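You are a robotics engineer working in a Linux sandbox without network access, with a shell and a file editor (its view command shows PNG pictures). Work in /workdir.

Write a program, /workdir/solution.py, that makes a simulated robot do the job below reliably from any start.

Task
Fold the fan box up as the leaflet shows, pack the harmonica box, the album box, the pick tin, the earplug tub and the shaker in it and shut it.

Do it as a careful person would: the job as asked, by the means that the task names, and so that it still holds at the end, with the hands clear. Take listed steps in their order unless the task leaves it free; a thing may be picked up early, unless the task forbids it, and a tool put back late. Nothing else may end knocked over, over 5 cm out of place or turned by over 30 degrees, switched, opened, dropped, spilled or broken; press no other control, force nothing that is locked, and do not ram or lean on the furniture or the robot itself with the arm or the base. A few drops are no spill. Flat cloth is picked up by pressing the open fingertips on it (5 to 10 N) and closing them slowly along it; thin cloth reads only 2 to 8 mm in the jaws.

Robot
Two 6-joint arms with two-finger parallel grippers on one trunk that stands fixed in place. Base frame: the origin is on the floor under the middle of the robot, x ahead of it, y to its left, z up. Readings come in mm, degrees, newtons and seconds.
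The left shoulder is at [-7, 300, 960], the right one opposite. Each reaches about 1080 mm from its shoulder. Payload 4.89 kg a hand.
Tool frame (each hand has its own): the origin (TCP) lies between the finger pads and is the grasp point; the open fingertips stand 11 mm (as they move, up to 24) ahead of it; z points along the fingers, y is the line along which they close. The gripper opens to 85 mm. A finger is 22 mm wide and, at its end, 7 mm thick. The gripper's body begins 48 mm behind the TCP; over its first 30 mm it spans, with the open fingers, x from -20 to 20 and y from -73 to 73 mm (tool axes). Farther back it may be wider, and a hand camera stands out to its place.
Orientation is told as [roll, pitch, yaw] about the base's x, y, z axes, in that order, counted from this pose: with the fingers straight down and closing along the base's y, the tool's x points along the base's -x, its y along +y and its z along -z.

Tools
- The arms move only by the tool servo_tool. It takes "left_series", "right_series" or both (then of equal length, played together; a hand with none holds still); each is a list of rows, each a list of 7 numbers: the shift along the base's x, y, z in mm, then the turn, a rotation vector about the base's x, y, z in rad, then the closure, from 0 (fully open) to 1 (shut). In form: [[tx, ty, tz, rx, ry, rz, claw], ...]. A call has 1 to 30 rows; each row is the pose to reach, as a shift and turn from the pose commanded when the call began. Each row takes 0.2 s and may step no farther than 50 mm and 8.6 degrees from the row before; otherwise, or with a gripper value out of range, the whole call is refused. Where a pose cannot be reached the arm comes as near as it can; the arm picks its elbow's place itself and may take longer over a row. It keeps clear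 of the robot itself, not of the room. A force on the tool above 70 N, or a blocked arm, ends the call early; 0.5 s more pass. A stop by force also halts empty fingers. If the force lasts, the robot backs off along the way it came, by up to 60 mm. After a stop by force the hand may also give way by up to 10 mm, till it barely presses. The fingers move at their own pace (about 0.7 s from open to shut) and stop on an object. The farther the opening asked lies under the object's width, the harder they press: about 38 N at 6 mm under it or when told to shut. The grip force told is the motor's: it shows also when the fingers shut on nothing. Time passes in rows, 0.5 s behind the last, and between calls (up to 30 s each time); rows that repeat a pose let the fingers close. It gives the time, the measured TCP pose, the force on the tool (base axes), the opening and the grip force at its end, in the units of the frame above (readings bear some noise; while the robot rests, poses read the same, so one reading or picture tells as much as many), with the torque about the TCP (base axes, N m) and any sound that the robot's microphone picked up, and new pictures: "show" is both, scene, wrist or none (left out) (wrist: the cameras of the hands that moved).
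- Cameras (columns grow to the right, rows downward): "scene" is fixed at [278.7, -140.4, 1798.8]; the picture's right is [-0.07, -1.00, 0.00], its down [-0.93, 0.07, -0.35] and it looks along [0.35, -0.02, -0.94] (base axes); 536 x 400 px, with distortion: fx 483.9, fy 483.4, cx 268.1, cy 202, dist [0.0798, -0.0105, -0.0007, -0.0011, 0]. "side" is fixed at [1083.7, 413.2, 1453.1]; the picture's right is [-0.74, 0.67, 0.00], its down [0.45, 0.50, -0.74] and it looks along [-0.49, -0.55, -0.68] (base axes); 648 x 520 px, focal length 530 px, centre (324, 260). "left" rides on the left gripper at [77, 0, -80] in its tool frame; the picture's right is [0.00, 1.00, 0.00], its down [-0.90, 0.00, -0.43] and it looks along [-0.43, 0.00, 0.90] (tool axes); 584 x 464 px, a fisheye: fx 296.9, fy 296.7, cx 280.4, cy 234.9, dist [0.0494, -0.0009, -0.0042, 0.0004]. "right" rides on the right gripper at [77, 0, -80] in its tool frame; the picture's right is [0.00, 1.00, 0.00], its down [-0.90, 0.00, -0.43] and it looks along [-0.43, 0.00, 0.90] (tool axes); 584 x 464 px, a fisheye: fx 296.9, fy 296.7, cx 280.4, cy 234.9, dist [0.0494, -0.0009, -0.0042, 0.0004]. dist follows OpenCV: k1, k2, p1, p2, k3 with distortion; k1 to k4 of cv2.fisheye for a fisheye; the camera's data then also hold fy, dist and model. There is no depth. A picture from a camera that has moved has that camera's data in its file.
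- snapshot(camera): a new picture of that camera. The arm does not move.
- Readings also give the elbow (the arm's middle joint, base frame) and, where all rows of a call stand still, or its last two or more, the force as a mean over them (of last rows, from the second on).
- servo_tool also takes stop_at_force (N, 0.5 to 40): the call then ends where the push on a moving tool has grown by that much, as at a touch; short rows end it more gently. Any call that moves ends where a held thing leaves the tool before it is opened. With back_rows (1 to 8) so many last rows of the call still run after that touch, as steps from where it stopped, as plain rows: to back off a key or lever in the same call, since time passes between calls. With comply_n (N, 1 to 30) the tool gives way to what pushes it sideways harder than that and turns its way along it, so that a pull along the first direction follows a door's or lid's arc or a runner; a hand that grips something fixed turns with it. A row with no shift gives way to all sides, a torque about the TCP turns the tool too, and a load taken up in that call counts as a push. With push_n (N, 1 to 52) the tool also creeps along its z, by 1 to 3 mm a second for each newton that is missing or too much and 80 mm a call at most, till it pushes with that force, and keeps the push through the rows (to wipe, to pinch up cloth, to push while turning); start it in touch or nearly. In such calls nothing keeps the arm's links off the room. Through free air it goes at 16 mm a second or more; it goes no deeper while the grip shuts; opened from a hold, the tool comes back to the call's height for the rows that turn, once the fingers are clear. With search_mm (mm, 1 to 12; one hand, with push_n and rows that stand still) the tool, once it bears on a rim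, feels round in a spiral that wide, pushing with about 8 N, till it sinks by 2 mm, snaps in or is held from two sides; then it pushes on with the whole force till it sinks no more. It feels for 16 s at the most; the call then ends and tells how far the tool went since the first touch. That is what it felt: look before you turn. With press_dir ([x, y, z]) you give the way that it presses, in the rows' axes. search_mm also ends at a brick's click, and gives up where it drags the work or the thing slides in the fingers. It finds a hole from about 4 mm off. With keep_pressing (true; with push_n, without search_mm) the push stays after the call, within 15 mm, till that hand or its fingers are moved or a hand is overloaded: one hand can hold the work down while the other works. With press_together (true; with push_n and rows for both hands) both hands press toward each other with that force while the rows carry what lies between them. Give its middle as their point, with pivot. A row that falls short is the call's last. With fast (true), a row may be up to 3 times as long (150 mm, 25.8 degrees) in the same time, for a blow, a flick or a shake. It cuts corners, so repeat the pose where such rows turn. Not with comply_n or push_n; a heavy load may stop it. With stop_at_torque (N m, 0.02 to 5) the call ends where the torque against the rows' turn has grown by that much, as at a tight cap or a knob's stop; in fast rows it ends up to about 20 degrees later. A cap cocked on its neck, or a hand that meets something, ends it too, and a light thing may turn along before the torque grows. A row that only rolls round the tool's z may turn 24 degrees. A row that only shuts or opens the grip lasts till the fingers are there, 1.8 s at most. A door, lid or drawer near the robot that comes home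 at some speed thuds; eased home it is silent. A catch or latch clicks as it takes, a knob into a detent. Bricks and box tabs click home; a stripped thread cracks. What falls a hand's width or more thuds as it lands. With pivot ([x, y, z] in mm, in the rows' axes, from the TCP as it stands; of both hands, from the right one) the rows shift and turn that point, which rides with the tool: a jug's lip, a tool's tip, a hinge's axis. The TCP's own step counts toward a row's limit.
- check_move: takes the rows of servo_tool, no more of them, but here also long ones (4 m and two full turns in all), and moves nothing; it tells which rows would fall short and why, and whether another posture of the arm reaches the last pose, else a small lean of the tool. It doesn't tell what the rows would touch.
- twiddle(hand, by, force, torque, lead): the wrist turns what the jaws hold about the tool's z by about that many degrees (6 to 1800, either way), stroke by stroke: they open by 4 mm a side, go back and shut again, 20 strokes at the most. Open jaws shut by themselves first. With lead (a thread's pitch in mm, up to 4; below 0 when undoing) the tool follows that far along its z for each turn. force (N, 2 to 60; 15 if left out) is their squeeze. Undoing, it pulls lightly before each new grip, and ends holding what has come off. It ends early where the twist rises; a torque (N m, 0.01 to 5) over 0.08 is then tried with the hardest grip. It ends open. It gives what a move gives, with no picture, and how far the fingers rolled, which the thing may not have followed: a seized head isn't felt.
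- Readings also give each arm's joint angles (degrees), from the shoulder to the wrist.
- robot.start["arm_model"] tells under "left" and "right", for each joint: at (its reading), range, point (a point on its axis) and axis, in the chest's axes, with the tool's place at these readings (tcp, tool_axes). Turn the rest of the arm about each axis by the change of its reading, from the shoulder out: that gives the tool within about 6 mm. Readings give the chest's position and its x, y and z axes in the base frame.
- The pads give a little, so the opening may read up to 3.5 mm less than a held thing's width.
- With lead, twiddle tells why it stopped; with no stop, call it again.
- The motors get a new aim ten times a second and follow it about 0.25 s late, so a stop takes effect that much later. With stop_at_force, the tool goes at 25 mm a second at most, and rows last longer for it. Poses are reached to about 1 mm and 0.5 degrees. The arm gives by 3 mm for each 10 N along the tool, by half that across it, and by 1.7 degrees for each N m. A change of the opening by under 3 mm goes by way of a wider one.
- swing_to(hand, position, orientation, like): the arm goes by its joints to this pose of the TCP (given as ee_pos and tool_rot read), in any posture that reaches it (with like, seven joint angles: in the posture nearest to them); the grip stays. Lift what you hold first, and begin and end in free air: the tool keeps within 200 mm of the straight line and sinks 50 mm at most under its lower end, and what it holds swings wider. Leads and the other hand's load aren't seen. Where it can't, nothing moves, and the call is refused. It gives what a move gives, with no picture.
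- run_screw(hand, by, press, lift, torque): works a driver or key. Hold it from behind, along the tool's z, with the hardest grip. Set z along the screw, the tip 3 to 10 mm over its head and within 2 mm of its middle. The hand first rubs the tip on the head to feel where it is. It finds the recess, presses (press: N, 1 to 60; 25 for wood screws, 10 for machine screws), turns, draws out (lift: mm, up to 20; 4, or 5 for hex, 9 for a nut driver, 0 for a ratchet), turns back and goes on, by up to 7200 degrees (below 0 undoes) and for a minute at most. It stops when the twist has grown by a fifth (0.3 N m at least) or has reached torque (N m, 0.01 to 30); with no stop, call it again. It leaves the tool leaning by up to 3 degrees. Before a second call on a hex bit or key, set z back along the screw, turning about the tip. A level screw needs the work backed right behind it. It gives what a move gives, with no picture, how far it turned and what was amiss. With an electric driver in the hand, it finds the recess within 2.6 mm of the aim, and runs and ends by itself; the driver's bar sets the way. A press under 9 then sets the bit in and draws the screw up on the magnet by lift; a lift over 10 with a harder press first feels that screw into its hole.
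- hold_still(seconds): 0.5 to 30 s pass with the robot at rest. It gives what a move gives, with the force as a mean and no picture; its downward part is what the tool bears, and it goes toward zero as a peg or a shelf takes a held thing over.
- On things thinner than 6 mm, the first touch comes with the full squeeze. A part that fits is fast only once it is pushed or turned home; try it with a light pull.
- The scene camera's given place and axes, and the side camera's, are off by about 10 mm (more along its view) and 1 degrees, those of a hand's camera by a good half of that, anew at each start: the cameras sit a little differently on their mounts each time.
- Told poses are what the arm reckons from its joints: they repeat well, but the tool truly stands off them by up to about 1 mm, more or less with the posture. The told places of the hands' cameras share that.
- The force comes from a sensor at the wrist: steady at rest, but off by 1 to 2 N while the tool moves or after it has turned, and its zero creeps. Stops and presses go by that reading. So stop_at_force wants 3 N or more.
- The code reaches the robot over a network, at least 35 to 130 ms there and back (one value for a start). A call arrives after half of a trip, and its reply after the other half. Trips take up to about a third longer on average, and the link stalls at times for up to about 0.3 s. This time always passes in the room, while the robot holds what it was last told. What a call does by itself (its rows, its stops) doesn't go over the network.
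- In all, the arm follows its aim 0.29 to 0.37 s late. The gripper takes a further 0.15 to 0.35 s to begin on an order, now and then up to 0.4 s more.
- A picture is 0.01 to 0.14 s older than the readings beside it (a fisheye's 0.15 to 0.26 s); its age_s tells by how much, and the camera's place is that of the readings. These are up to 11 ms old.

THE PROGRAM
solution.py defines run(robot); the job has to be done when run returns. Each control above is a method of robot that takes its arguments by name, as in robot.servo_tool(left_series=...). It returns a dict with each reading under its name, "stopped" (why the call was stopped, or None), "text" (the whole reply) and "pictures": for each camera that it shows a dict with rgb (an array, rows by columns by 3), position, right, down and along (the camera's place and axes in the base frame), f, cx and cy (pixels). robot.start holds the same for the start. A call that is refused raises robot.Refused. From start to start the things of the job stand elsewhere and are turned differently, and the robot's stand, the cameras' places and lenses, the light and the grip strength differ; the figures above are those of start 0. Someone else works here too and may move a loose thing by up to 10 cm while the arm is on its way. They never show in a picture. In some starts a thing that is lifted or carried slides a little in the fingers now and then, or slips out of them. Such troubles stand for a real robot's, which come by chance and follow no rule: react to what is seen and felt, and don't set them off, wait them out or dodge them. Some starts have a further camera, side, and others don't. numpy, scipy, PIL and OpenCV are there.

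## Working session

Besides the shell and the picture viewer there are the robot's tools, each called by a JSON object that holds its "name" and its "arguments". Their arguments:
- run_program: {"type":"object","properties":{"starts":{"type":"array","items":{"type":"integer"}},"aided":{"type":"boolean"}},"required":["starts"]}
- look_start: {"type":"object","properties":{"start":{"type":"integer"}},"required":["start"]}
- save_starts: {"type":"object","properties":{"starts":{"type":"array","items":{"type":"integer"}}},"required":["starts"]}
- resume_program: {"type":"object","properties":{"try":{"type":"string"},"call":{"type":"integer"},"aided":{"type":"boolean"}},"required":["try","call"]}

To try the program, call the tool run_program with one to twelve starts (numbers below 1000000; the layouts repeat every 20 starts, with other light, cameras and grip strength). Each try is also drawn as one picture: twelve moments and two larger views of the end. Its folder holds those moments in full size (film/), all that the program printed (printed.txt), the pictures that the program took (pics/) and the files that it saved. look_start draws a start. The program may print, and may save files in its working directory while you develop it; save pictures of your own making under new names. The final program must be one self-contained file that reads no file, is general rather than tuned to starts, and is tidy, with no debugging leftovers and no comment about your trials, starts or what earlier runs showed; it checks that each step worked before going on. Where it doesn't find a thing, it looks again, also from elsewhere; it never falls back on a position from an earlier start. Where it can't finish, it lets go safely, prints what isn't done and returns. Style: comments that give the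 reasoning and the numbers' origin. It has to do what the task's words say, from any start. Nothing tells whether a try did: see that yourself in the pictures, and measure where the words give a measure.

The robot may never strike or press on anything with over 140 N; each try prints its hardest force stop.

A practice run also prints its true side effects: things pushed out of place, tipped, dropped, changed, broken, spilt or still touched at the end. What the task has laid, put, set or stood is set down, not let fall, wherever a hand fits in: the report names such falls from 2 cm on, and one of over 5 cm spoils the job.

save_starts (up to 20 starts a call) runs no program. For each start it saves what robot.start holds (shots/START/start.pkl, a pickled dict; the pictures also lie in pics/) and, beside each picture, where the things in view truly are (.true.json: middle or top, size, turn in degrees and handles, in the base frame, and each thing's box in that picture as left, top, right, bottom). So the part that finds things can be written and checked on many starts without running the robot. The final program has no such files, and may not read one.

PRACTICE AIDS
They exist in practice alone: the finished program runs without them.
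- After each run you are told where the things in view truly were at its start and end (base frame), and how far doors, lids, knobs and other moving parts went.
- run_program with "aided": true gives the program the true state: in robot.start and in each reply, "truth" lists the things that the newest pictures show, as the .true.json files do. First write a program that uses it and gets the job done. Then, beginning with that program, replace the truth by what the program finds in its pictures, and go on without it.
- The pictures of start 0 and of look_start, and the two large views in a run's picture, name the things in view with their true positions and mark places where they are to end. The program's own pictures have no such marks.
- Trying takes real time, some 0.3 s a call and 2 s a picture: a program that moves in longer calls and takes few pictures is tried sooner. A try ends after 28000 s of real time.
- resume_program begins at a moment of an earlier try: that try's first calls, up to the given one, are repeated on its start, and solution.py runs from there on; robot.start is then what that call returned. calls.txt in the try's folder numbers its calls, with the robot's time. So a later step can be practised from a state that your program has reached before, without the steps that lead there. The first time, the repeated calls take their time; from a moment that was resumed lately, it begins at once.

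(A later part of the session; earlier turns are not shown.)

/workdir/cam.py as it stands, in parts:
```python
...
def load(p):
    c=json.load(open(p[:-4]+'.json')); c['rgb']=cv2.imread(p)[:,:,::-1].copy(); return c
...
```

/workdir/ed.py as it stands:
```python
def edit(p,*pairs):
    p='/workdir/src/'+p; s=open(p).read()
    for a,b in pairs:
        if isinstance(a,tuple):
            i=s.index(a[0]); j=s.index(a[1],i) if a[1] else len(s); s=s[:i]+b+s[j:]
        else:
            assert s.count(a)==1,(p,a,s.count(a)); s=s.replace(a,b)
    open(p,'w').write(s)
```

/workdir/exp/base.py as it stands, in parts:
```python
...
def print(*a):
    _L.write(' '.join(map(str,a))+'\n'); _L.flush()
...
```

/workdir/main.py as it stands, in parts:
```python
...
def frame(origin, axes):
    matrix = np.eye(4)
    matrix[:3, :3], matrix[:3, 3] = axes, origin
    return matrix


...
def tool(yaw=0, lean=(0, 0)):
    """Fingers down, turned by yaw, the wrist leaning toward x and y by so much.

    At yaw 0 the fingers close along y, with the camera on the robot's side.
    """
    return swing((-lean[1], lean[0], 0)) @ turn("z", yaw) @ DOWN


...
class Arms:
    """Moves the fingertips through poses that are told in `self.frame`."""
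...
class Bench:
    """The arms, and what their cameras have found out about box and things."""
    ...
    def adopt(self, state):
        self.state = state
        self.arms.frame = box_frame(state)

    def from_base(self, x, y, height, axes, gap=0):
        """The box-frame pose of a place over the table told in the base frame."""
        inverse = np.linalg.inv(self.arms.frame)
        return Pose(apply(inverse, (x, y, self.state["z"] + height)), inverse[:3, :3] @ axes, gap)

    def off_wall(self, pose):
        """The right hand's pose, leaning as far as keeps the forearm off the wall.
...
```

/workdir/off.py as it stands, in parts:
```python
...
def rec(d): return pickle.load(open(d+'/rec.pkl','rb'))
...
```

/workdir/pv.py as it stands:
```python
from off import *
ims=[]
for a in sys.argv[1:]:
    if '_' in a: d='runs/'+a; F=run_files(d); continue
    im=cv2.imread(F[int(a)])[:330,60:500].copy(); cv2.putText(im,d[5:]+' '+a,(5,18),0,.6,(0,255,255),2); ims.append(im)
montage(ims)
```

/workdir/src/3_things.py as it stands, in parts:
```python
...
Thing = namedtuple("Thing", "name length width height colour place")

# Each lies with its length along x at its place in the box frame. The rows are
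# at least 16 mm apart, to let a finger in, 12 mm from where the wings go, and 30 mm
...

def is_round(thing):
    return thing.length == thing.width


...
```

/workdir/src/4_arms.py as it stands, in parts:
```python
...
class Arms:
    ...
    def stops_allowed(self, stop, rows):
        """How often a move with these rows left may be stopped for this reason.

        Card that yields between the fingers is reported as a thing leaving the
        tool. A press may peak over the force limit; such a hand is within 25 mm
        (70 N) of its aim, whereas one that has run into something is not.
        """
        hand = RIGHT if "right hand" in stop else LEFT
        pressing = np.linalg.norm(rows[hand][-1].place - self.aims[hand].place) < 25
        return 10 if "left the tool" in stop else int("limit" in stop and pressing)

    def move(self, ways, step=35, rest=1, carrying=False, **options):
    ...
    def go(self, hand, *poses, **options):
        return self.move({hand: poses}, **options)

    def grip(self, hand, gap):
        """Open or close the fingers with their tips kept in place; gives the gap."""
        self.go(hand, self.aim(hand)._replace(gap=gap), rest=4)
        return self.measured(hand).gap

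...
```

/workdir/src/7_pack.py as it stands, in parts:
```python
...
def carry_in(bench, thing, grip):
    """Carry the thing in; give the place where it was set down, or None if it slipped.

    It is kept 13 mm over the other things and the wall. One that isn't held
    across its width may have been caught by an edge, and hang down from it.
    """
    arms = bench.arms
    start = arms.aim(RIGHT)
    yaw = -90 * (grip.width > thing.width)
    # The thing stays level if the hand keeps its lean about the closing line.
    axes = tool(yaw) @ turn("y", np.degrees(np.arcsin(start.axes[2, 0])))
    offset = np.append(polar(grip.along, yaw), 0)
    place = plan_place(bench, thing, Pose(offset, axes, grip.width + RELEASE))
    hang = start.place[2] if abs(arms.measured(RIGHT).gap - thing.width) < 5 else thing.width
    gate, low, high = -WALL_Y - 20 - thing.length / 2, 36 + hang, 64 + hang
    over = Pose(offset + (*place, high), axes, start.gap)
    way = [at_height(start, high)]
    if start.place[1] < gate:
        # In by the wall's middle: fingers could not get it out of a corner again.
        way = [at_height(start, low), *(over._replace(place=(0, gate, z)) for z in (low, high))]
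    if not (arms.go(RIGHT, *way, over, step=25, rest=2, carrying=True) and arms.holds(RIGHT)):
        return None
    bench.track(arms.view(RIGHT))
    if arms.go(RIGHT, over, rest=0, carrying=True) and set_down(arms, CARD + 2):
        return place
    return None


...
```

```bash
cd /workdir && cat > solution.py <<'E'
import numpy as np
def show(tag,o):
    print(tag,o['time_s'],'L',o['left_contact_force'],'R',o['right_contact_force'],o.get('right_mean force'),o['right_ee_pos'],o['right_finger_gap'],(o['stopped'] or '')[:90])
    return o['stopped']
def rows(d,n=4,rest=2): return [[d*min(i+1,n)/n,0,0,0,0,0,1] for i in range(n+rest)]
def run(robot):
    show('start',robot.start)
    for k in range(8):
        if show('push',robot.servo_tool(left_series=rows(14.57+(k>0)*0.5),right_series=rows(-3))): return
        if k<2:
          for j in range(3):
            if show(' hold',robot.servo_tool(left_series=rows(0),right_series=rows(0))): return
        robot.servo_tool(left_series=rows(-14.57),right_series=rows(3))
E
```

```text
(no output)
```

{"name": "resume_program", "arguments": {"try": "044_start60", "call": 22}}

```text
start 60: the program ran to its end; ended at 73 s after 22 calls; force stops 0; side effects: fan box is still touched; picture: runs/046_start60/film.png
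truly, at the start (base frame, mm): fan box middle [650.0, -56.0, 741.0], turned 0.0 degrees; harmonica box middle [628.0, -465.0, 751.0], turned -53.0 degrees; fan box inside top [650.0, -55.0, 743.0], turned 0.0 degrees; album box middle [659.0, -339.0, 749.0], turned -157.0 degrees; pick tin middle [547.0, -511.0, 749.0], turned 91.0 degrees; earplug tub middle [520.0, -325.0, 750.0], turned 88.0 degrees; shaker middle [727.0, -418.0, 751.0], turned 2.0 degrees; fan box left side middle [534.0, -57.0, 741.0], turned to 0.0 degrees (shut 90.0, open 0.0); fan box left back ear middle [533.0, 63.0, 741.0], turned to 0.0 degrees (shut 90.0, open 0.0); fan box back wall middle [649.0, 64.0, 741.0], turned to 0.0 degrees (shut 90.0, open 0.0); fan box left front ear middle [535.0, -180.0, 741.0], turned to -0.0 degrees (shut 90.0, open 0.0); fan box front wall middle [651.0, -177.0, 741.0], turned to -0.0 degrees (shut 90.0, open 0.0); fan box left lid wing middle [542.0, 182.0, 741.0], turned to 0.0 degrees (shut 90.0, open 0.0); fan box lid middle [648.0, 180.0, 741.0], turned to 0.0 degrees (shut 90.0, open 0.0); fan box right side middle [765.0, -56.0, 741.0], turned to -0.0 degrees (shut 90.0, open 0.0); fan box wall top middle [651.0, -205.0, 741.0], turned to 0.0 degrees (shut 90.0, open 0.0)
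truly, at the end (base frame, mm): fan box middle [654.0, -57.0, 741.0], turned 0.0 degrees; harmonica box middle [628.0, -465.0, 751.0], turned -53.0 degrees; fan box inside top [654.0, -55.0, 743.0], turned 0.0 degrees; album box middle [659.0, -339.0, 749.0], turned -157.0 degrees; pick tin middle [547.0, -511.0, 749.0], turned 91.0 degrees; earplug tub middle [520.0, -325.0, 750.0], turned 88.0 degrees; shaker middle [727.0, -418.0, 751.0], turned 2.0 degrees; fan box left side middle [539.0, -56.0, 742.0], turned to 0.2 degrees (shut 90.0, open 0.0); fan box front wall middle [654.0, -177.0, 742.0], turned to 0.1 degrees (shut 90.0, open 0.0); fan box right side middle [770.0, -57.0, 742.0], turned to 0.3 degrees (shut 90.0, open 0.0); fan box left back ear middle [539.0, 64.0, 742.0], turned to 0.4 degrees (shut 90.0, open 0.0); fan box wall top middle [654.0, -205.0, 742.0], turned to -0.0 degrees (shut 90.0, open 0.0); fan box left front ear middle [538.0, -179.0, 742.0], turned to 0.1 degrees (shut 90.0, open 0.0); fan box right front ear middle [769.0, -179.0, 742.0], turned to 0.2 degrees (shut 90.0, open 0.0); fan box back wall middle [655.0, 64.0, 741.0], turned to 0.1 degrees (shut 90.0, open 0.0); fan box inner wall middle [654.0, -232.0, 742.0], turned to -0.0 degrees (shut 90.0, open 0.0)
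truly, parts that move: fan box left side turns from 90 (shut) to 0 (open) degrees: 0 at the start, 0 to 0.2 on the way, 0.2 at the end; fan box left back ear turns from 90 (shut) to 0 (open) degrees: 0 at the start, 0 to 0.4 on the way, 0.4 at the end; fan box back wall turns from 90 (shut) to 0 (open) degrees: 0 at the start, 0 to 0.1 on the way, 0.1 at the end; fan box left front ear turns from 90 (shut) to 0 (open) degrees: -0 at the start, -0 to 0.2 on the way, 0.1 at the end; fan box front wall turns from 90 (shut) to 0 (open) degrees: -0 at the start, -0 to 0.1 on the way, 0.1 at the end; fan box left lid wing turns from 90 (shut) to 0 (open) degrees: 0 at the start, 0 to 0 on the way, 0 at the end; fan box lid turns from 90 (shut) to 0 (open) degrees: 0 at the start, 0 to 0 on the way, 0 at the end; fan box right side turns from 90 (shut) to 0 (open) degrees: -0 at the start, -0 to 0.3 on the way, 0.3 at the end
start 32.0 L [-0.2, 0.1, -0.2] R [-8.7, -2.8, 39.9] [-8.97, -2.94, 39.83] [662.0, -80.7, 762.2] 0.0 
push 33.9 L [-18.2, 1.7, 2.5] R [5.0, -3.3, 36.3] [4.51, -3.68, 36.57] [663.2, -81.2, 762.3] 0.0 
 hold 35.7 L [-18.2, 1.6, 2.6] R [5.2, -3.3, 36.1] [5.12, -3.38, 36.13] [663.3, -81.2, 762.3] 0.0 
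 hold 37.6 L [-17.7, 1.4, 2.0] R [5.4, -3.0, 35.6] [5.33, -3.26, 36.09] [663.3, -81.2, 762.3] 0.0 
 hold 39.5 L [-17.8, 1.6, 2.5] R [5.8, -2.9, 36.0] [5.7, -3.16, 36.02] [663.4, -81.2, 762.3] 0.0 
push 43.2 L [-19.9, 1.0, 3.4] R [5.1, -3.2, 35.9] [5.14, -3.17, 35.72] [663.5, -81.2, 762.3] 0.0 
 hold 45.1 L [-19.5, 1.0, 3.0] R [5.5, -3.5, 35.8] [5.53, -3.14, 35.69] [663.6, -81.2, 762.3] 0.0 
 hold 46.9 L [-19.4, 1.3, 3.3] R [6.1, -3.3, 35.7] [5.89, -3.29, 35.66] [663.7, -81.2, 762.3] 0.0 
 hold 48.8 L [-19.3, 1.3, 2.9] R [5.9, -3.3, 35.9] [6.17, -3.18, 35.57] [663.9, -81.5, 762.3] 0.0 
push 52.5 L [-18.6, -1.2, 2.8] R [7.8, -1.3, 35.3] [7.51, -1.91, 35.29] [663.9, -81.5, 762.3] 0.0 
push 56.3 L [-20.2, 1.3, 3.6] R [8.4, -2.1, 35.7] [8.35, -1.88, 35.36] [663.9, -81.5, 762.3] 0.0 
push 60.0 L [-21.0, 1.3, 3.0] R [8.7, -2.8, 35.3] [8.15, -2.82, 35.38] [664.0, -81.5, 762.3] 0.0 
push 63.8 L [-22.9, -0.7, 3.7] R [8.5, -1.9, 35.0] [8.32, -1.84, 35.2] [664.1, -81.5, 762.3] 0.0 
push 67.5 L [-22.4, -0.7, 3.4] R [8.5, -1.3, 34.9] [8.38, -1.44, 35.07] [664.2, -81.5, 762.3] 0.0 
push 71.2 L [-24.6, 1.8, 3.9] R [9.1, -1.9, 34.9] [8.95, -2.06, 34.89] [664.3, -81.5, 762.3] 0.0
```

```bash
cd /workdir && cat > /tmp/e.py <<'E'
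from ed import edit
edit('4_arms.py',
('''        hand = RIGHT if "right hand" in stop else LEFT
        pressing = np.linalg.norm(rows[hand][-1].place - self.aims[hand].place) < 25
        return 10 if "left the tool" in stop else int("limit" in stop and pressing)
''','''        if "left the tool" in stop:
            return 10
        hand = RIGHT if "right hand" in stop else LEFT
        pressing = np.linalg.norm(rows[hand][-1].place - self.aims[hand].place) < 25
        return TRIES - 1 if "limit" in stop and pressing else 0
'''))
edit('3_things.py',
(('# Each lies with its length along x','def is_round'),'''# In the task's order; each lies with its length along x at its place in the box
# frame. Where a finger goes they are 16 mm apart, or 30 from a wall for the
# knuckles, and they stay 12 mm from where the wings go. The box is filled from
# the back, so that nothing is carried over a thing that is packed.
THINGS = (
    Thing("harmonica box", 106, 31, 23, is_blue, (-17, 66)),
    Thing("album box", 70, 45, 18, is_white, (-37, 12)),
    Thing("pick tin", 58, 40, 18, is_red, (43, 14)),
    Thing("earplug tub", 42, 42, 21, is_orange, (33, -38)),
    Thing("shaker", 75, 28, 22, is_brown, (-35, -41)),
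)


'''))
edit('7_pack.py',
('''    yaw = -90 * (grip.width > thing.width)
''','''    yaw = -90 * (grip.width == thing.length)  # the round tub is always held along x
'''))
E
PYTHONPATH=. python3 /tmp/e.py; sed -n '/^Thing = /,/^def rect/p' src/3_things.py; cat exp/inject.py; ./mkres 042_start529 pack
```

```text
Thing = namedtuple("Thing", "name length width height colour place")

# In the task's order; each lies with its length along x at its place in the box
# frame. Where a finger goes they are 16 mm apart, or 30 from a wall for the
# knuckles, and they stay 12 mm from where the wings go. The box is filled from
# the back, so that nothing is carried over a thing that is packed.
THINGS = (
    Thing("harmonica box", 106, 31, 23, is_blue, (-17, 66)),
    Thing("album box", 70, 45, 18, is_white, (-37, 12)),
    Thing("pick tin", 58, 40, 18, is_red, (43, 14)),
    Thing("earplug tub", 42, 42, 21, is_orange, (33, -38)),
    Thing("shaker", 75, 28, 22, is_brown, (-35, -41)),
)


def is_round(thing):
    return thing.length == thing.width


def rectangle(half_x, half_y):

_carry = carry_in; _DONE = set()
_RNG = np.random.default_rng(); _PICK = list(_RNG.choice(5, 5, replace=False))
def carry_in(bench, thing, grip):
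    if thing.name in _DONE or THINGS.index(thing) not in _PICK: return _carry(bench, thing, grip)
    _DONE.add(thing.name); arms = bench.arms; start = arms.aim(RIGHT); x = thing.place[0]; gate = -WALL_Y - 20 - thing.length / 2
    way = [at_height(start, 40), *(Pose((b, a, z), tool(), start.gap) for b, a, z in ((0, gate, 40), (0, gate, 68), (x, thing.place[1], 68)))]
    rows = [arms.to_tip(p) for p in arms.rows({RIGHT: [arms.to_tcp(p) for p in way]}, 5)[RIGHT]]
    hard = [i for i, p in enumerate(rows) if i > 7 and (room_among_things(bench, thing, p.place[None]) < 8 or -125 < p.place[1] < -55)]
    i = _RNG.choice(hard); p = rows[i]; _log('   INJECT', _S.n, thing.name, round(p.place[1]))
    arms.go(RIGHT, *rows[:i:4], p, step=25, rest=0)
    p = p._replace(gap=min(85, grip.width + 15))
    arms.go(RIGHT, p, p._replace(place=p.place + (0, 15, 0)), step=5)
    return None
step starts at call 209
```

{"name": "resume_program", "arguments": {"try": "042_start529", "call": 209, "aided": true}}

```text
start 529: the program ran to its end; ended at 723 s after 98 calls; force stops 0; side effects: none; picture: runs/047_start529/film.png
truly, at the start (base frame, mm): fan box middle [541.0, -44.0, 741.0], turned -2.0 degrees; harmonica box middle [447.0, -297.0, 751.0], turned 11.0 degrees; fan box inside top [541.0, -42.0, 743.0], turned -2.0 degrees; album box middle [617.0, -437.0, 749.0], turned 7.0 degrees; pick tin middle [487.0, -365.0, 749.0], turned -3.0 degrees; earplug tub middle [423.0, -482.0, 750.0], turned -5.0 degrees; shaker middle [636.0, -288.0, 751.0], turned -133.0 degrees; fan box right side middle [656.0, -49.0, 741.0], turned to 0.0 degrees (shut 90.0, open 0.0); fan box front wall middle [536.0, -165.0, 741.0], turned to -0.0 degrees (shut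 90.0, open 0.0); fan box left side middle [425.0, -39.0, 741.0], turned to 0.0 degrees (shut 90.0, open 0.0); fan box back wall middle [546.0, 77.0, 741.0], turned to -0.0 degrees (shut 90.0, open 0.0); fan box wall top middle [534.0, -192.0, 741.0], turned to -0.0 degrees (shut 90.0, open 0.0); fan box right front ear middle [651.0, -171.0, 741.0], turned to -0.0 degrees (shut 90.0, open 0.0); fan box inner wall middle [533.0, -219.0, 741.0], turned to 0.0 degrees (shut 90.0, open 0.0); fan box right back ear middle [661.0, 71.0, 741.0], turned to 0.0 degrees (shut 90.0, open 0.0); fan box left front ear middle [420.0, -161.0, 741.0], turned to -0.0 degrees (shut 90.0, open 0.0)
truly, at the end (base frame, mm): fan box middle [477.0, -29.0, 741.0], turned -1.0 degrees; harmonica box middle [462.0, 42.0, 754.0], turned -4.0 degrees; fan box inside top [477.0, -28.0, 743.0], turned -1.0 degrees; album box middle [441.0, -15.0, 752.0], turned -1.0 degrees; pick tin middle [523.0, -15.0, 752.0], turned -1.0 degrees; earplug tub middle [509.0, -70.0, 753.0], turned -96.0 degrees; shaker middle [442.0, -69.0, 754.0], turned 179.0 degrees; fan box wall top middle [476.0, -123.0, 790.0], turned to 84.8 degrees (shut 90.0, open 0.0); fan box front wall middle [476.0, -126.0, 766.0], turned to 89.4 degrees (shut 90.0, open 0.0); fan box inner wall middle [476.0, -119.0, 767.0], turned to 94.3 degrees (shut 90.0, open 0.0); fan box lid flap middle [476.0, -115.0, 764.0], turned to 87.8 degrees (shut 90.0, open 0.0); fan box left front ear middle [413.0, -122.0, 766.0], turned to 89.6 degrees (shut 90.0, open 0.0); fan box right front ear middle [538.0, -124.0, 766.0], turned to 89.6 degrees (shut 90.0, open 0.0); fan box lid middle [477.0, -24.0, 787.0], turned to 92.3 degrees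 (shut 90.0, open 0.0); fan box left back ear middle [414.0, 65.0, 766.0], turned to 89.5 degrees (shut 90.0, open 0.0); fan box back wall middle [479.0, 68.0, 766.0], turned to 89.4 degrees (shut 90.0, open 0.0)
truly, parts that move: fan box right side turns from 90 (shut) to 0 (open) degrees: 0 at the start, 0 to 156.6 on the way, 89.3 at the end; fan box front wall turns from 90 (shut) to 0 (open) degrees: -0 at the start, -0.1 to 90.6 on the way, 89.4 at the end; fan box left side turns from 90 (shut) to 0 (open) degrees: 0 at the start, 0 to 158.7 on the way, 89.3 at the end; fan box back wall turns from 90 (shut) to 0 (open) degrees: -0 at the start, -0.2 to 90.6 on the way, 89.4 at the end; fan box wall top turns from 90 (shut) to 0 (open) degrees: -0 at the start, -0 to 91.7 on the way, 84.8 at the end; fan box right front ear turns from 90 (shut) to 0 (open) degrees: -0 at the start, -64.8 to 163.1 on the way, 89.6 at the end; fan box inner wall turns from 90 (shut) to 0 (open) degrees: 0 at the start, 0 to 125.6 on the way, 94.3 at the end; fan box right back ear turns from 90 (shut) to 0 (open) degrees: 0 at the start, -64.8 to 163.7 on the way, 89.6 at the end
The fan box is folded, packed and shut.
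```

```bash
cd /workdir && python3 pk.py 047; ./build dev.py
```

```text
== runs/047_start529

2 alb-pic-ear-sha- T p-26,-267,23g51 p26g51 p25g15 p25g51
11 HAR[12,-226,10,13] alb-pic-ear- p16,-226,4g52 p4g31 T s-17,65,8g31 s6g39
24 HAR[-16,66,13,-1] alb-pic-ear- p146,-406,4g65 p4g44 s-37,12,7g44 s5g52
37 HAR[-16,71,13,-3] ALB[-36,13,11,-1] pic-ear-sha- p14,-335,5g60 p4g40 s43,14,7g40 s5g48
50 PIC[45,15,11,-1] ear-sha- p-47,-453,5g62 p4g41 s33,-38,7g41 s5g49
63 EAR[32,-40,12,-95]  p163,-257,5g48 p4g28 T s-34,-41,7g28 s7g36
76 SHA[-35,-41,13,179] 
```

{"name": "run_program", "arguments": {"starts": [532,57,34,67], "aided": true}}

```text
start 532: the program ran to its end; ended at 680 s after 307 calls; force stops 1, the hardest at 70 N; side effects: none; picture: runs/048_start532/film.png
truly, at the start (base frame, mm): fan box middle [789.0, -48.0, 741.0], turned -8.0 degrees; harmonica box middle [849.0, -438.0, 751.0], turned 178.0 degrees; fan box inside top [789.0, -46.0, 743.0], turned -8.0 degrees; album box middle [754.0, -318.0, 749.0], turned 85.0 degrees; pick tin middle [672.0, -298.0, 749.0], turned -51.0 degrees; earplug tub middle [858.0, -294.0, 750.0], turned -162.0 degrees; shaker middle [715.0, -450.0, 751.0], turned 136.0 degrees; fan box left side middle [675.0, -31.0, 741.0], turned to 0.0 degrees (shut 90.0, open 0.0); fan box left back ear middle [692.0, 88.0, 741.0], turned to 0.0 degrees (shut 90.0, open 0.0); fan box left front ear middle [657.0, -153.0, 741.0], turned to -0.0 degrees (shut 90.0, open 0.0); fan box back wall middle [806.0, 72.0, 741.0], turned to -0.0 degrees (shut 90.0, open 0.0); fan box left lid wing middle [719.0, 204.0, 741.0], turned to 0.0 degrees (shut 90.0, open 0.0); fan box front wall middle [772.0,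 -168.0, 741.0], turned to -0.0 degrees (shut 90.0, open 0.0); fan box wall top middle [768.0, -195.0, 741.0], turned to -0.0 degrees (shut 90.0, open 0.0); fan box lid middle [823.0, 186.0, 741.0], turned to 0.0 degrees (shut 90.0, open 0.0); fan box inner wall middle [764.0, -221.0, 741.0], turned to 0.0 degrees (shut 90.0, open 0.0)
truly, at the end (base frame, mm): fan box middle [715.0, -33.0, 741.0], turned -1.0 degrees; harmonica box middle [701.0, 37.0, 754.0], turned 177.0 degrees; fan box inside top [715.0, -32.0, 743.0], turned -1.0 degrees; album box middle [679.0, -19.0, 752.0], turned 180.0 degrees; pick tin middle [759.0, -20.0, 752.0], turned -1.0 degrees; earplug tub middle [749.0, -72.0, 753.0], turned 108.0 degrees; shaker middle [681.0, -72.0, 754.0], turned 179.0 degrees; fan box wall top middle [714.0, -127.0, 790.0], turned to 84.4 degrees (shut 90.0, open 0.0); fan box front wall middle [714.0, -130.0, 766.0], turned to 89.4 degrees (shut 90.0, open 0.0); fan box inner wall middle [714.0, -123.0, 767.0], turned to 94.7 degrees (shut 90.0, open 0.0); fan box lid flap middle [714.0, -119.0, 764.0], turned to 87.1 degrees (shut 90.0, open 0.0); fan box right front ear middle [776.0, -127.0, 766.0], turned to 89.6 degrees (shut 90.0, open 0.0); fan box left front ear middle [651.0, -126.0, 766.0], turned to 89.6 degrees (shut 90.0, open 0.0); fan box lid middle [715.0, -27.0, 787.0], turned to 92.9 degrees (shut 90.0, open 0.0); fan box left back ear middle [651.0, 61.0, 766.0], turned to 89.5 degrees (shut 90.0, open 0.0); fan box back wall middle [716.0, 64.0, 766.0], turned to 88.8 degrees (shut 90.0, open 0.0)
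truly, parts that move: fan box left side turns from 90 (shut) to 0 (open) degrees: 0 at the start, 0 to 157.7 on the way, 89.2 at the end; fan box left back ear turns from 90 (shut) to 0 (open) degrees: 0 at the start, -68.5 to 163.4 on the way, 89.5 at the end; fan box left front ear turns from 90 (shut) to 0 (open) degrees: -0 at the start, -68.5 to 163 on the way, 89.6 at the end; fan box back wall turns from 90 (shut) to 0 (open) degrees: -0 at the start, -0.3 to 90.6 on the way, 88.8 at the end; fan box left lid wing turns from 90 (shut) to 0 (open) degrees: 0 at the start, -0.6 to 162.9 on the way, 93.7 at the end; fan box front wall turns from 90 (shut) to 0 (open) degrees: -0 at the start, -0.1 to 91 on the way, 89.4 at the end; fan box wall top turns from 90 (shut) to 0 (open) degrees: -0 at the start, -0 to 90.6 on the way, 84.4 at the end; fan box lid turns from 90 (shut) to 0 (open) degrees: 0 at the start, -0.8 to 92.9 on the way, 92.9 at the end
The fan box is folded, packed and shut.

start 57: the program ran to its end; ended at 743 s after 340 calls; force stops 0; side effects: none; picture: runs/048_start57/film.png
truly, at the start (base frame, mm): fan box middle [800.0, 46.0, 741.0], turned -29.0 degrees; harmonica box middle [707.0, -243.0, 751.0], turned -154.0 degrees; fan box inside top [801.0, 48.0, 743.0], turned -29.0 degrees; album box middle [820.0, -428.0, 749.0], turned 155.0 degrees; pick tin middle [725.0, -435.0, 749.0], turned 15.0 degrees; earplug tub middle [868.0, -197.0, 750.0], turned -21.0 degrees; shaker middle [759.0, -341.0, 751.0], turned -179.0 degrees; fan box left front ear middle [640.0, -5.0, 741.0], turned to -0.0 degrees (shut 90.0, open 0.0); fan box left side middle [699.0, 103.0, 741.0], turned to 0.0 degrees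 (shut 90.0, open 0.0); fan box front wall middle [741.0, -59.0, 741.0], turned to -0.0 degrees (shut 90.0, open 0.0); fan box wall top middle [728.0, -83.0, 741.0], turned to -0.0 degrees (shut 90.0, open 0.0); fan box inner wall middle [715.0, -107.0, 741.0], turned to 0.0 degrees (shut 90.0, open 0.0); fan box left back ear middle [758.0, 208.0, 741.0], turned to 0.0 degrees (shut 90.0, open 0.0)
truly, at the end (base frame, mm): fan box middle [718.0, -17.0, 741.0], turned 0.0 degrees; harmonica box middle [703.0, 49.0, 754.0], turned 180.0 degrees; fan box inside top [718.0, -15.0, 743.0], turned 0.0 degrees; album box middle [697.0, 0.0, 752.0], turned 178.0 degrees; pick tin middle [765.0, -7.0, 752.0], turned 0.0 degrees; earplug tub middle [751.0, -55.0, 753.0], turned -111.0 degrees; shaker middle [686.0, -55.0, 754.0], turned 179.0 degrees; fan box wall top middle [717.0, -110.0, 790.0], turned to 83.7 degrees (shut 90.0, open 0.0); fan box front wall middle [717.0, -114.0, 766.0], turned to 89.4 degrees (shut 90.0, open 0.0); fan box inner wall middle [717.0, -107.0, 767.0], turned to 95.4 degrees (shut 90.0, open 0.0); fan box lid flap middle [717.0, -102.0, 765.0], turned to 86.6 degrees (shut 90.0, open 0.0); fan box left front ear middle [655.0, -110.0, 766.0], turned to 89.6 degrees (shut 90.0, open 0.0); fan box right front ear middle [780.0, -111.0, 766.0], turned to 89.6 degrees (shut 90.0, open 0.0); fan box lid middle [718.0, -11.0, 787.0], turned to 93.3 degrees (shut 90.0, open 0.0); fan box left back ear middle [654.0, 77.0, 766.0], turned to 89.5 degrees (shut 90.0, open 0.0); fan box back wall middle [719.0, 80.0, 766.0], turned to 88.4 degrees (shut 90.0, open 0.0)
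truly, parts that move: fan box left front ear turns from 90 (shut) to 0 (open) degrees: -0 at the start, -70.8 to 163.3 on the way, 89.6 at the end; fan box left side turns from 90 (shut) to 0 (open) degrees: 0 at the start, 0 to 158.4 on the way, 89.2 at the end; fan box front wall turns from 90 (shut) to 0 (open) degrees: -0 at the start, -0.1 to 90.7 on the way, 89.4 at the end; fan box wall top turns from 90 (shut) to 0 (open) degrees: -0 at the start, -0 to 90.1 on the way, 83.7 at the end; fan box inner wall turns from 90 (shut) to 0 (open) degrees: 0 at the start, 0 to 124.2 on the way, 95.4 at the end; fan box left back ear turns from 90 (shut) to 0 (open) degrees: 0 at the start, -70.7 to 162.7 on the way, 89.5 at the end; fan box back wall turns from 90 (shut) to 0 (open) degrees: -0 at the start, -0.2 to 90.6 on the way, 88.4 at the end; fan box lid turns from 90 (shut) to 0 (open) degrees: 0 at the start, -2.2 to 93.3 on the way, 93.3 at the end
The fan box is folded, packed and shut.

start 34: the program ran to its end; ended at 669 s after 302 calls; force stops 0; side effects: none; picture: runs/048_start34/film.png
truly, at the start (base frame, mm): fan box middle [669.0, 19.0, 741.0], turned -17.0 degrees; harmonica box middle [608.0, -318.0, 751.0], turned -95.0 degrees; fan box inside top [669.0, 21.0, 743.0], turned -17.0 degrees; album box middle [726.0, -240.0, 749.0], turned -43.0 degrees; pick tin middle [533.0, -405.0, 749.0], turned -6.0 degrees; earplug tub middle [536.0, -267.0, 750.0], turned 110.0 degrees; shaker middle [732.0, -410.0, 751.0], turned -40.0 degrees; fan box left back ear middle [592.0, 167.0, 741.0], turned to 0.0 degrees (shut 90.0, open 0.0); fan box left side middle [558.0, 52.0, 741.0], turned to 0.0 degrees (shut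 90.0, open 0.0); fan box back wall middle [703.0, 135.0, 741.0], turned to -0.0 degrees (shut 90.0, open 0.0); fan box left lid wing middle [635.0, 279.0, 741.0], turned to 0.0 degrees (shut 90.0, open 0.0); fan box left front ear middle [523.0, -65.0, 741.0], turned to -0.0 degrees (shut 90.0, open 0.0); fan box lid middle [736.0, 246.0, 741.0], turned to 0.0 degrees (shut 90.0, open 0.0); fan box front wall middle [634.0, -97.0, 741.0], turned to -0.0 degrees (shut 90.0, open 0.0); fan box right back ear middle [814.0, 102.0, 741.0], turned to 0.0 degrees (shut 90.0, open 0.0); fan box right side middle [780.0, -14.0, 741.0], turned to 0.0 degrees (shut 90.0, open 0.0)
truly, at the end (base frame, mm): fan box middle [578.0, -33.0, 741.0], turned -1.0 degrees; harmonica box middle [563.0, 35.0, 754.0], turned -1.0 degrees; fan box inside top [578.0, -31.0, 743.0], turned -1.0 degrees; album box middle [542.0, -17.0, 752.0], turned -1.0 degrees; pick tin middle [622.0, -19.0, 752.0], turned -1.0 degrees; earplug tub middle [610.0, -71.0, 753.0], turned 20.0 degrees; shaker middle [544.0, -70.0, 754.0], turned -1.0 degrees; fan box wall top middle [576.0, -126.0, 790.0], turned to 84.5 degrees (shut 90.0, open 0.0); fan box front wall middle [576.0, -130.0, 766.0], turned to 89.4 degrees (shut 90.0, open 0.0); fan box inner wall middle [576.0, -123.0, 767.0], turned to 94.6 degrees (shut 90.0, open 0.0); fan box lid flap middle [576.0, -119.0, 764.0], turned to 87.9 degrees (shut 90.0, open 0.0); fan box left front ear middle [514.0, -125.0, 766.0], turned to 89.6 degrees (shut 90.0, open 0.0); fan box right front ear middle [639.0, -127.0, 766.0], turned to 89.6 degrees (shut 90.0, open 0.0); fan box lid middle [578.0, -27.0, 787.0], turned to 92.2 degrees (shut 90.0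, open 0.0); fan box left back ear middle [514.0, 62.0, 766.0], turned to 89.5 degrees (shut 90.0, open 0.0); fan box back wall middle [579.0, 64.0, 766.0], turned to 89.4 degrees (shut 90.0, open 0.0)
truly, parts that move: fan box left back ear turns from 90 (shut) to 0 (open) degrees: 0 at the start, -72.3 to 163.2 on the way, 89.5 at the end; fan box left side turns from 90 (shut) to 0 (open) degrees: 0 at the start, 0 to 158.9 on the way, 89.3 at the end; fan box back wall turns from 90 (shut) to 0 (open) degrees: -0 at the start, -0.2 to 90.6 on the way, 89.4 at the end; fan box left lid wing turns from 90 (shut) to 0 (open) degrees: 0 at the start, -0.1 to 161.3 on the way, 93.5 at the end; fan box left front ear turns from 90 (shut) to 0 (open) degrees: -0 at the start, -72.3 to 163.3 on the way, 89.6 at the end; fan box lid turns from 90 (shut) to 0 (open) degrees: 0 at the start, -0.8 to 92.2 on the way, 92.2 at the end; fan box front wall turns from 90 (shut) to 0 (open) degrees: -0 at the start, -0.1 to 90.7 on the way, 89.4 at the end; fan box right back ear turns from 90 (shut) to 0 (open) degrees: 0 at the start, -64.9 to 163.3 on the way, 89.6 at the end
The fan box is folded, packed and shut.

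start 67: the program ran to its end; ended at 659 s after 297 calls; force stops 0; side effects: none; picture: runs/048_start67/film.png
truly, at the start (base frame, mm): fan box middle [634.0, -21.0, 741.0], turned 16.0 degrees; harmonica box middle [571.0, -282.0, 751.0], turned 23.0 degrees; fan box inside top [633.0, -19.0, 743.0], turned 16.0 degrees; album box middle [687.0, -465.0, 749.0], turned -104.0 degrees; pick tin middle [560.0, -379.0, 749.0], turned -113.0 degrees; earplug tub middle [682.0, -368.0, 750.0], turned -139.0 degrees; shaker middle [730.0, -258.0, 751.0], turned -90.0 degrees; fan box back wall middle [601.0, 95.0, 741.0], turned to -0.0 degrees (shut 90.0, open 0.0); fan box right back ear middle [712.0, 126.0, 741.0], turned to 0.0 degrees (shut 90.0, open 0.0); fan box right side middle [745.0, 11.0, 741.0], turned to 0.0 degrees (shut 90.0, open 0.0); fan box left back ear middle [490.0, 63.0, 741.0], turned to 0.0 degrees (shut 90.0, open 0.0); fan box lid middle [569.0, 206.0, 741.0], turned to 0.0 degrees (shut 90.0, open 0.0); fan box left side middle [522.0, -53.0, 741.0], turned to 0.0 degrees (shut 90.0, open 0.0); fan box right lid wing middle [670.0, 238.0, 741.0], turned to 0.0 degrees (shut 90.0, open 0.0); fan box front wall middle [667.0, -137.0, 741.0], turned to -0.0 degrees (shut 90.0, open 0.0); fan box right front ear middle [778.0, -107.0, 741.0], turned to -0.0 degrees (shut 90.0, open 0.0)
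truly, at the end (base frame, mm): fan box middle [579.0, -30.0, 741.0], turned -1.0 degrees; harmonica box middle [564.0, 41.0, 754.0], turned 0.0 degrees; fan box inside top [579.0, -28.0, 743.0], turned -1.0 degrees; album box middle [544.0, -15.0, 752.0], turned -1.0 degrees; pick tin middle [625.0, -15.0, 752.0], turned -1.0 degrees; earplug tub middle [611.0, -68.0, 753.0], turned 131.0 degrees; shaker middle [547.0, -68.0, 754.0], turned -1.0 degrees; fan box wall top middle [578.0, -123.0, 790.0], turned to 85.4 degrees (shut 90.0, open 0.0); fan box front wall middle [578.0, -126.0, 766.0], turned to 89.4 degrees (shut 90.0, open 0.0); fan box inner wall middle [578.0, -119.0, 766.0], turned to 93.7 degrees (shut 90.0, open 0.0); fan box lid flap middle [578.0, -115.0, 764.0], turned to 87.2 degrees (shut 90.0, open 0.0); fan box left front ear middle [516.0, -122.0, 766.0], turned to 89.6 degrees (shut 90.0, open 0.0); fan box right front ear middle [641.0, -124.0, 766.0], turned to 89.6 degrees (shut 90.0, open 0.0); fan box lid middle [579.0, -24.0, 787.0], turned to 92.8 degrees (shut 90.0, open 0.0); fan box left back ear middle [515.0, 64.0, 766.0], turned to 89.5 degrees (shut 90.0, open 0.0); fan box back wall middle [580.0, 67.0, 766.0], turned to 88.9 degrees (shut 90.0, open 0.0)
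truly, parts that move: fan box back wall turns from 90 (shut) to 0 (open) degrees: -0 at the start, -0.2 to 90.6 on the way, 88.9 at the end; fan box right back ear turns from 90 (shut) to 0 (open) degrees: 0 at the start, -64.4 to 164.2 on the way, 89.5 at the end; fan box right side turns from 90 (shut) to 0 (open) degrees: 0 at the start, 0 to 156.5 on the way, 89.3 at the end; fan box left back ear turns from 90 (shut) to 0 (open) degrees: 0 at the start, -73.3 to 162.2 on the way, 89.5 at the end; fan box lid turns from 90 (shut) to 0 (open) degrees: 0 at the start, -0.8 to 92.8 on the way, 92.8 at the end; fan box left side turns from 90 (shut) to 0 (open) degrees: 0 at the start, 0 to 159.2 on the way, 89.3 at the end; fan box right lid wing turns from 90 (shut) to 0 (open) degrees: 0 at the start, 0 to 159 on the way, 93.2 at the end; fan box front wall turns from 90 (shut) to 0 (open) degrees: -0 at the start, -0.1 to 90.6 on the way, 89.4 at the end
The fan box is folded, packed and shut.
```

```bash
cd /workdir && python3 pk.py 048; ./sm 048 | cut -c1-260
```

```text
== runs/048_start34

215 pic- p34,-286,4g52 p5g31 T s-17,66,11g31 s10g39
228 HAR[-15,66,13,0] pic-sha- p151,-208,5g66 p5g44 T s-37,12,8g44 s6g52
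241 ALB[-36,13,11,-1] pic-sha- p-40,-375,4g60 p5g40 T s43,14,11g40 s9g48
254 PIC[45,14,11,-1] sha- p-39,-236,5g62 p4g41 s33,-38,7g41 s5g49
267 EAR[33,-37,12,20] sha- p158,-376,5g48 p4g28 T s-36,-41,7g28 s7g36
280 SHA[-33,-38,13,-1] 
== runs/048_start532

212 har-sha- p135,-406,5g51 p5g32 T s-17,66,9g32 s8g39
225 HAR[-15,65,13,179] sha- p41,-286,5g65 p4g44 s-37,12,8g44 s5g52
238 HAR[-14,70,13,177] ALB[-35,12,11,179] sha- p-43,-265,5g60 p2g10 p3g60
246 PIC[37,-299,8,-49] sha- p38,-297,5g60 p5g40 T s43,14,7g40 s5g48
259 PIC[45,13,11,-1] sha- p144,-262,5g62 p5g41 s33,-38,7g41 s5g50
272 EAR[34,-39,12,108] sha- p2,-418,4g48 p5g28 T s-35,-41,7g28 s7g36
285 SHA[-34,-40,13,179] 
== runs/048_start57

210 alb-pic-sha- p-13,-229,4g52 p5g31 T s-17,66,8g31 s7g39
223 HAR[-14,66,13,180] alb-pic-sha- T p102,-413,17g66 p20g66 p17g10 p18g66
232 ALB[107,-479,8,158] alb-pic-sha- A:alb- p108,-478,11g65 p15g14 SLIP c34g9
242 ALB[101,-494,8,159] alb-pic-sha- A:alb- p101,-492,14g65 p15g13 SLIP c32g10
252 ALB[95,-509,8,160] alb-pic-sha- A:alb- p95,-508,18g65 p16g10 p16g66
262 ALB[85,-537,8,162] alb-pic-sha- A:alb- s p86,-536,15g82 p15g70 T s-20,14,23g70 s-20,11,16g78
279 ALB[-21,14,11,178] pic-sha- p8,-421,5g60 p5g40 T s46,10,8g40 s6g48
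292 PIC[47,11,11,0] sha- p151,-182,5g62 p4g41 T s32,-38,8g41 s6g50
305 EAR[34,-37,12,-111] sha- p41,-326,4g48 p4g28 T s-34,-40,7g28 s7g36
318 SHA[-32,-39,13,179] 
== runs/048_start67

210 alb-pic-sha- p-6,-253,5g52 p5g31 T s-17,66,7g31 s6g39
223 HAR[-14,66,13,-1] alb-pic-sha- p111,-434,5g66 p5g44 T s-37,12,8g44 s6g53
236 ALB[-35,14,11,-1] pic-sha- p-16,-348,4g60 p4g40 s43,14,6g40 s5g48
249 PIC[46,15,11,-1] sha- p106,-336,4g62 p4g41 T s33,-38,8g41 s6g49
262 EAR[33,-38,12,131] sha- p154,-226,4g48 p4g28 T s-35,-41,7g28 s6g36
275 SHA[-32,-40,13,-1] 
== runs/048_start34
 ! 114 ['row 3 (right hand): the held thing left the tool; ! 123 ['heard: click, click'];
side -1 94/94.0 ;side 1 92/92.3 ;ear 1 1 92/92.0 ;ear -1 1 92/92.0 ;ear 1 -1 92/92.3 ;ear -1 -1 90/91.5 ;wing -1 94/94.8 ;wing 1 92/93.3 ;flap 52/52.9 ;back wall 34/36.2 ;lid 86/92.2 ;
== runs/048_start532
 ! 23 ['stops so far: 1, the hardest at 70 N', 'row 6 (right hand): the force on the tool passed its limit at 70 N (the readings are from after the stop); ! 24 ['stops so far: 1, the hardest at 70 N']; ! 25 ['stops so far: 1, the hardest at 70 N']; ! 26 ['stop
side -1 94/93.3 ;side 1 92/91.7 ;ear 1 1 92/92.9 ;ear -1 1 92/92.6 ;ear 1 -1 90/92.2 ;ear -1 -1 90/92.2 ;wing -1 94/95.7 ;wing 1 92/93.1 ;flap 52/53.2 ;back wall 36/36.1 ;lid 88/92.9 ;
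== runs/048_start57
147 t=317 lift_edge:915 L[-136.9  248.7    0.6] g0 F[-22.3   0.4   6.3] R[ 11.4 234.    2.9] g0 F[ 5.7 -2.  31.2] SHORT22 
155 t=339 fold_up:946 L[-120.7  248.5   74.6] g0 F[-0.2 -0.3 -0.6] R[ 11.2 233.9   2.8] g0 F[ 6.3 -1.8 31.2] SHORT22 
271 t=576 pick_up:1299 R[  85.7 -536.5   15.1] g70 F[-0.1 -0.7 -0.2] SHORT10 
272 t=583 carry_in:1335 R[-20.8  14.6 117.6] g70 F[ 0.2  0.4 -0.8] SHORT10 
274 t=584 carry_in:1338 R[-19.8  14.4 117.6] g70 F[ 0.7  0.1 -0.3] SHORT10 
275 t=590 set_down:1308 R[-20.4  14.5  22.8] g70 F[-1.   0.5  1.1] SHORT8 
 ! 120 ['heard: click, click']; ! 240 ['row 3 (right hand): the held thing left the tool; ! 250 ['row 3 (right hand): the held thing left the tool;
side -1 94/93.7 ;side 1 90/89.7 ;ear 1 1 90/91.7 ;ear -1 1 92/91.9 ;ear 1 -1 92/92.5 ;ear -1 -1 90/91.4 ;wing -1 92/93.3 ;wing 1 90/91.4 ;flap 52/52.5 ;back wall 34/36.6 ;lid 92/93.3 ;
== runs/048_start67
 ! 120 ['heard: click, click'];
side -1 94/94.2 ;side 1 92/92.1 ;ear 1 1 92/92.9 ;ear -1 1 92/91.7 ;ear 1 -1 92/92.9 ;ear -1 -1 90/92.4 ;wing -1 94/95.7 ;wing 1 92/93.2 ;flap 52/52.8 ;back wall 34/35.6 ;lid 92/92.8 ;
```

```bash
cd /workdir && python3 pv.py 048_start57 235 245 255 267; python3 - <<'E'
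import pickle,numpy as np,glob
from main import *
V,M=pickle.load(open('runs/048_start57/views.pkl','rb'))
edge,end,st,sp,aims,cl=pickle.loads(M['pack'][1]); print(edge,end,M['pack'][0])
b=Bench.__new__(Bench); b.arms=Arms.__new__(Arms); b.edge,b.end=edge,end; b.adopt(st)
for x in (edge+60,edge+160,edge+260):
  print(x,[(d,round(np.degrees(np.arccos(-b.off_wall(b.from_base(x,end+d,0,tool())).axes[2,2])))) for d in (30,50,70,90,110,130,150,170,190)])
r=pickle.load(open('runs/048_start57/rec.pkl','rb'))
for o in r[236:241]+r[268:272]:
    if 'time_s' in o: print(o['n'],o['right_ee_pos'],o['right_tool_rot'],o['right_finger_gap'],o['right_joint angles'])
E
```

```text
614.6526463215122 -592.0037034760621 208
674.6526463215122 [(30, 29), (50, 24), (70, 19), (90, 15), (110, 10), (130, 6), (150, 2), (170, 0), (190, 0)]
774.6526463215122 [(30, 30), (50, 25), (70, 21), (90, 16), (110, 12), (130, 7), (150, 3), (170, 0), (190, 0)]
874.6526463215122 [(30, 31), (50, 26), (70, 21), (90, 17), (110, 12), (130, 8), (150, 3), (170, 0), (190, 0)]
237 [824.5, -488.8, 817.8] [-13.3, -5.2, -21.3] 65.1 [-10.8, 47.8, 0.0, 72.5, 123.0, 104.1, 10.8]
238 [824.3, -488.4, 769.2] [-13.3, -5.2, -21.3] 65.1 [-10.7, 51.4, 0.0, 73.7, 127.9, 104.0, 10.8]
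239 [825.4, -485.6, 779.2] [-13.4, -5.3, -21.2] 14.1 [-10.5, 50.8, 0.0, 73.3, 126.7, 104.1, 10.9]
240 [824.2, -488.2, 798.0] [-13.2, -5.3, -21.3] 9.2 [-10.7, 49.2, 0.0, 73.2, 125.2, 104.0, 10.8]
269 [802.3, -544.9, 813.6] [9.2, -26.8, -110.1] 82.3 [-11.2, 47.6, 0.0, 78.3, 131.7, 117.7, 95.3]
270 [802.2, -545.4, 766.0] [9.2, -26.8, -110.0] 82.3 [-11.2, 51.6, 0.0, 78.9, 136.3, 117.7, 95.2]
271 [802.3, -543.5, 770.3] [9.3, -26.8, -110.1] 69.5 [-11.1, 51.2, 0.0, 79.0, 136.0, 117.7, 95.3]Traceback (most recent call last):
  File "/workdir/pv.py", line 5, in <module>
    im=cv2.imread(F[int(a)])[:330,60:500].copy(); cv2.putText(im,d[5:]+' '+a,(5,18),0,.6,(0,255,255),2); ims.append(im)
                  ~^^^^^^^^
KeyError: 235
```

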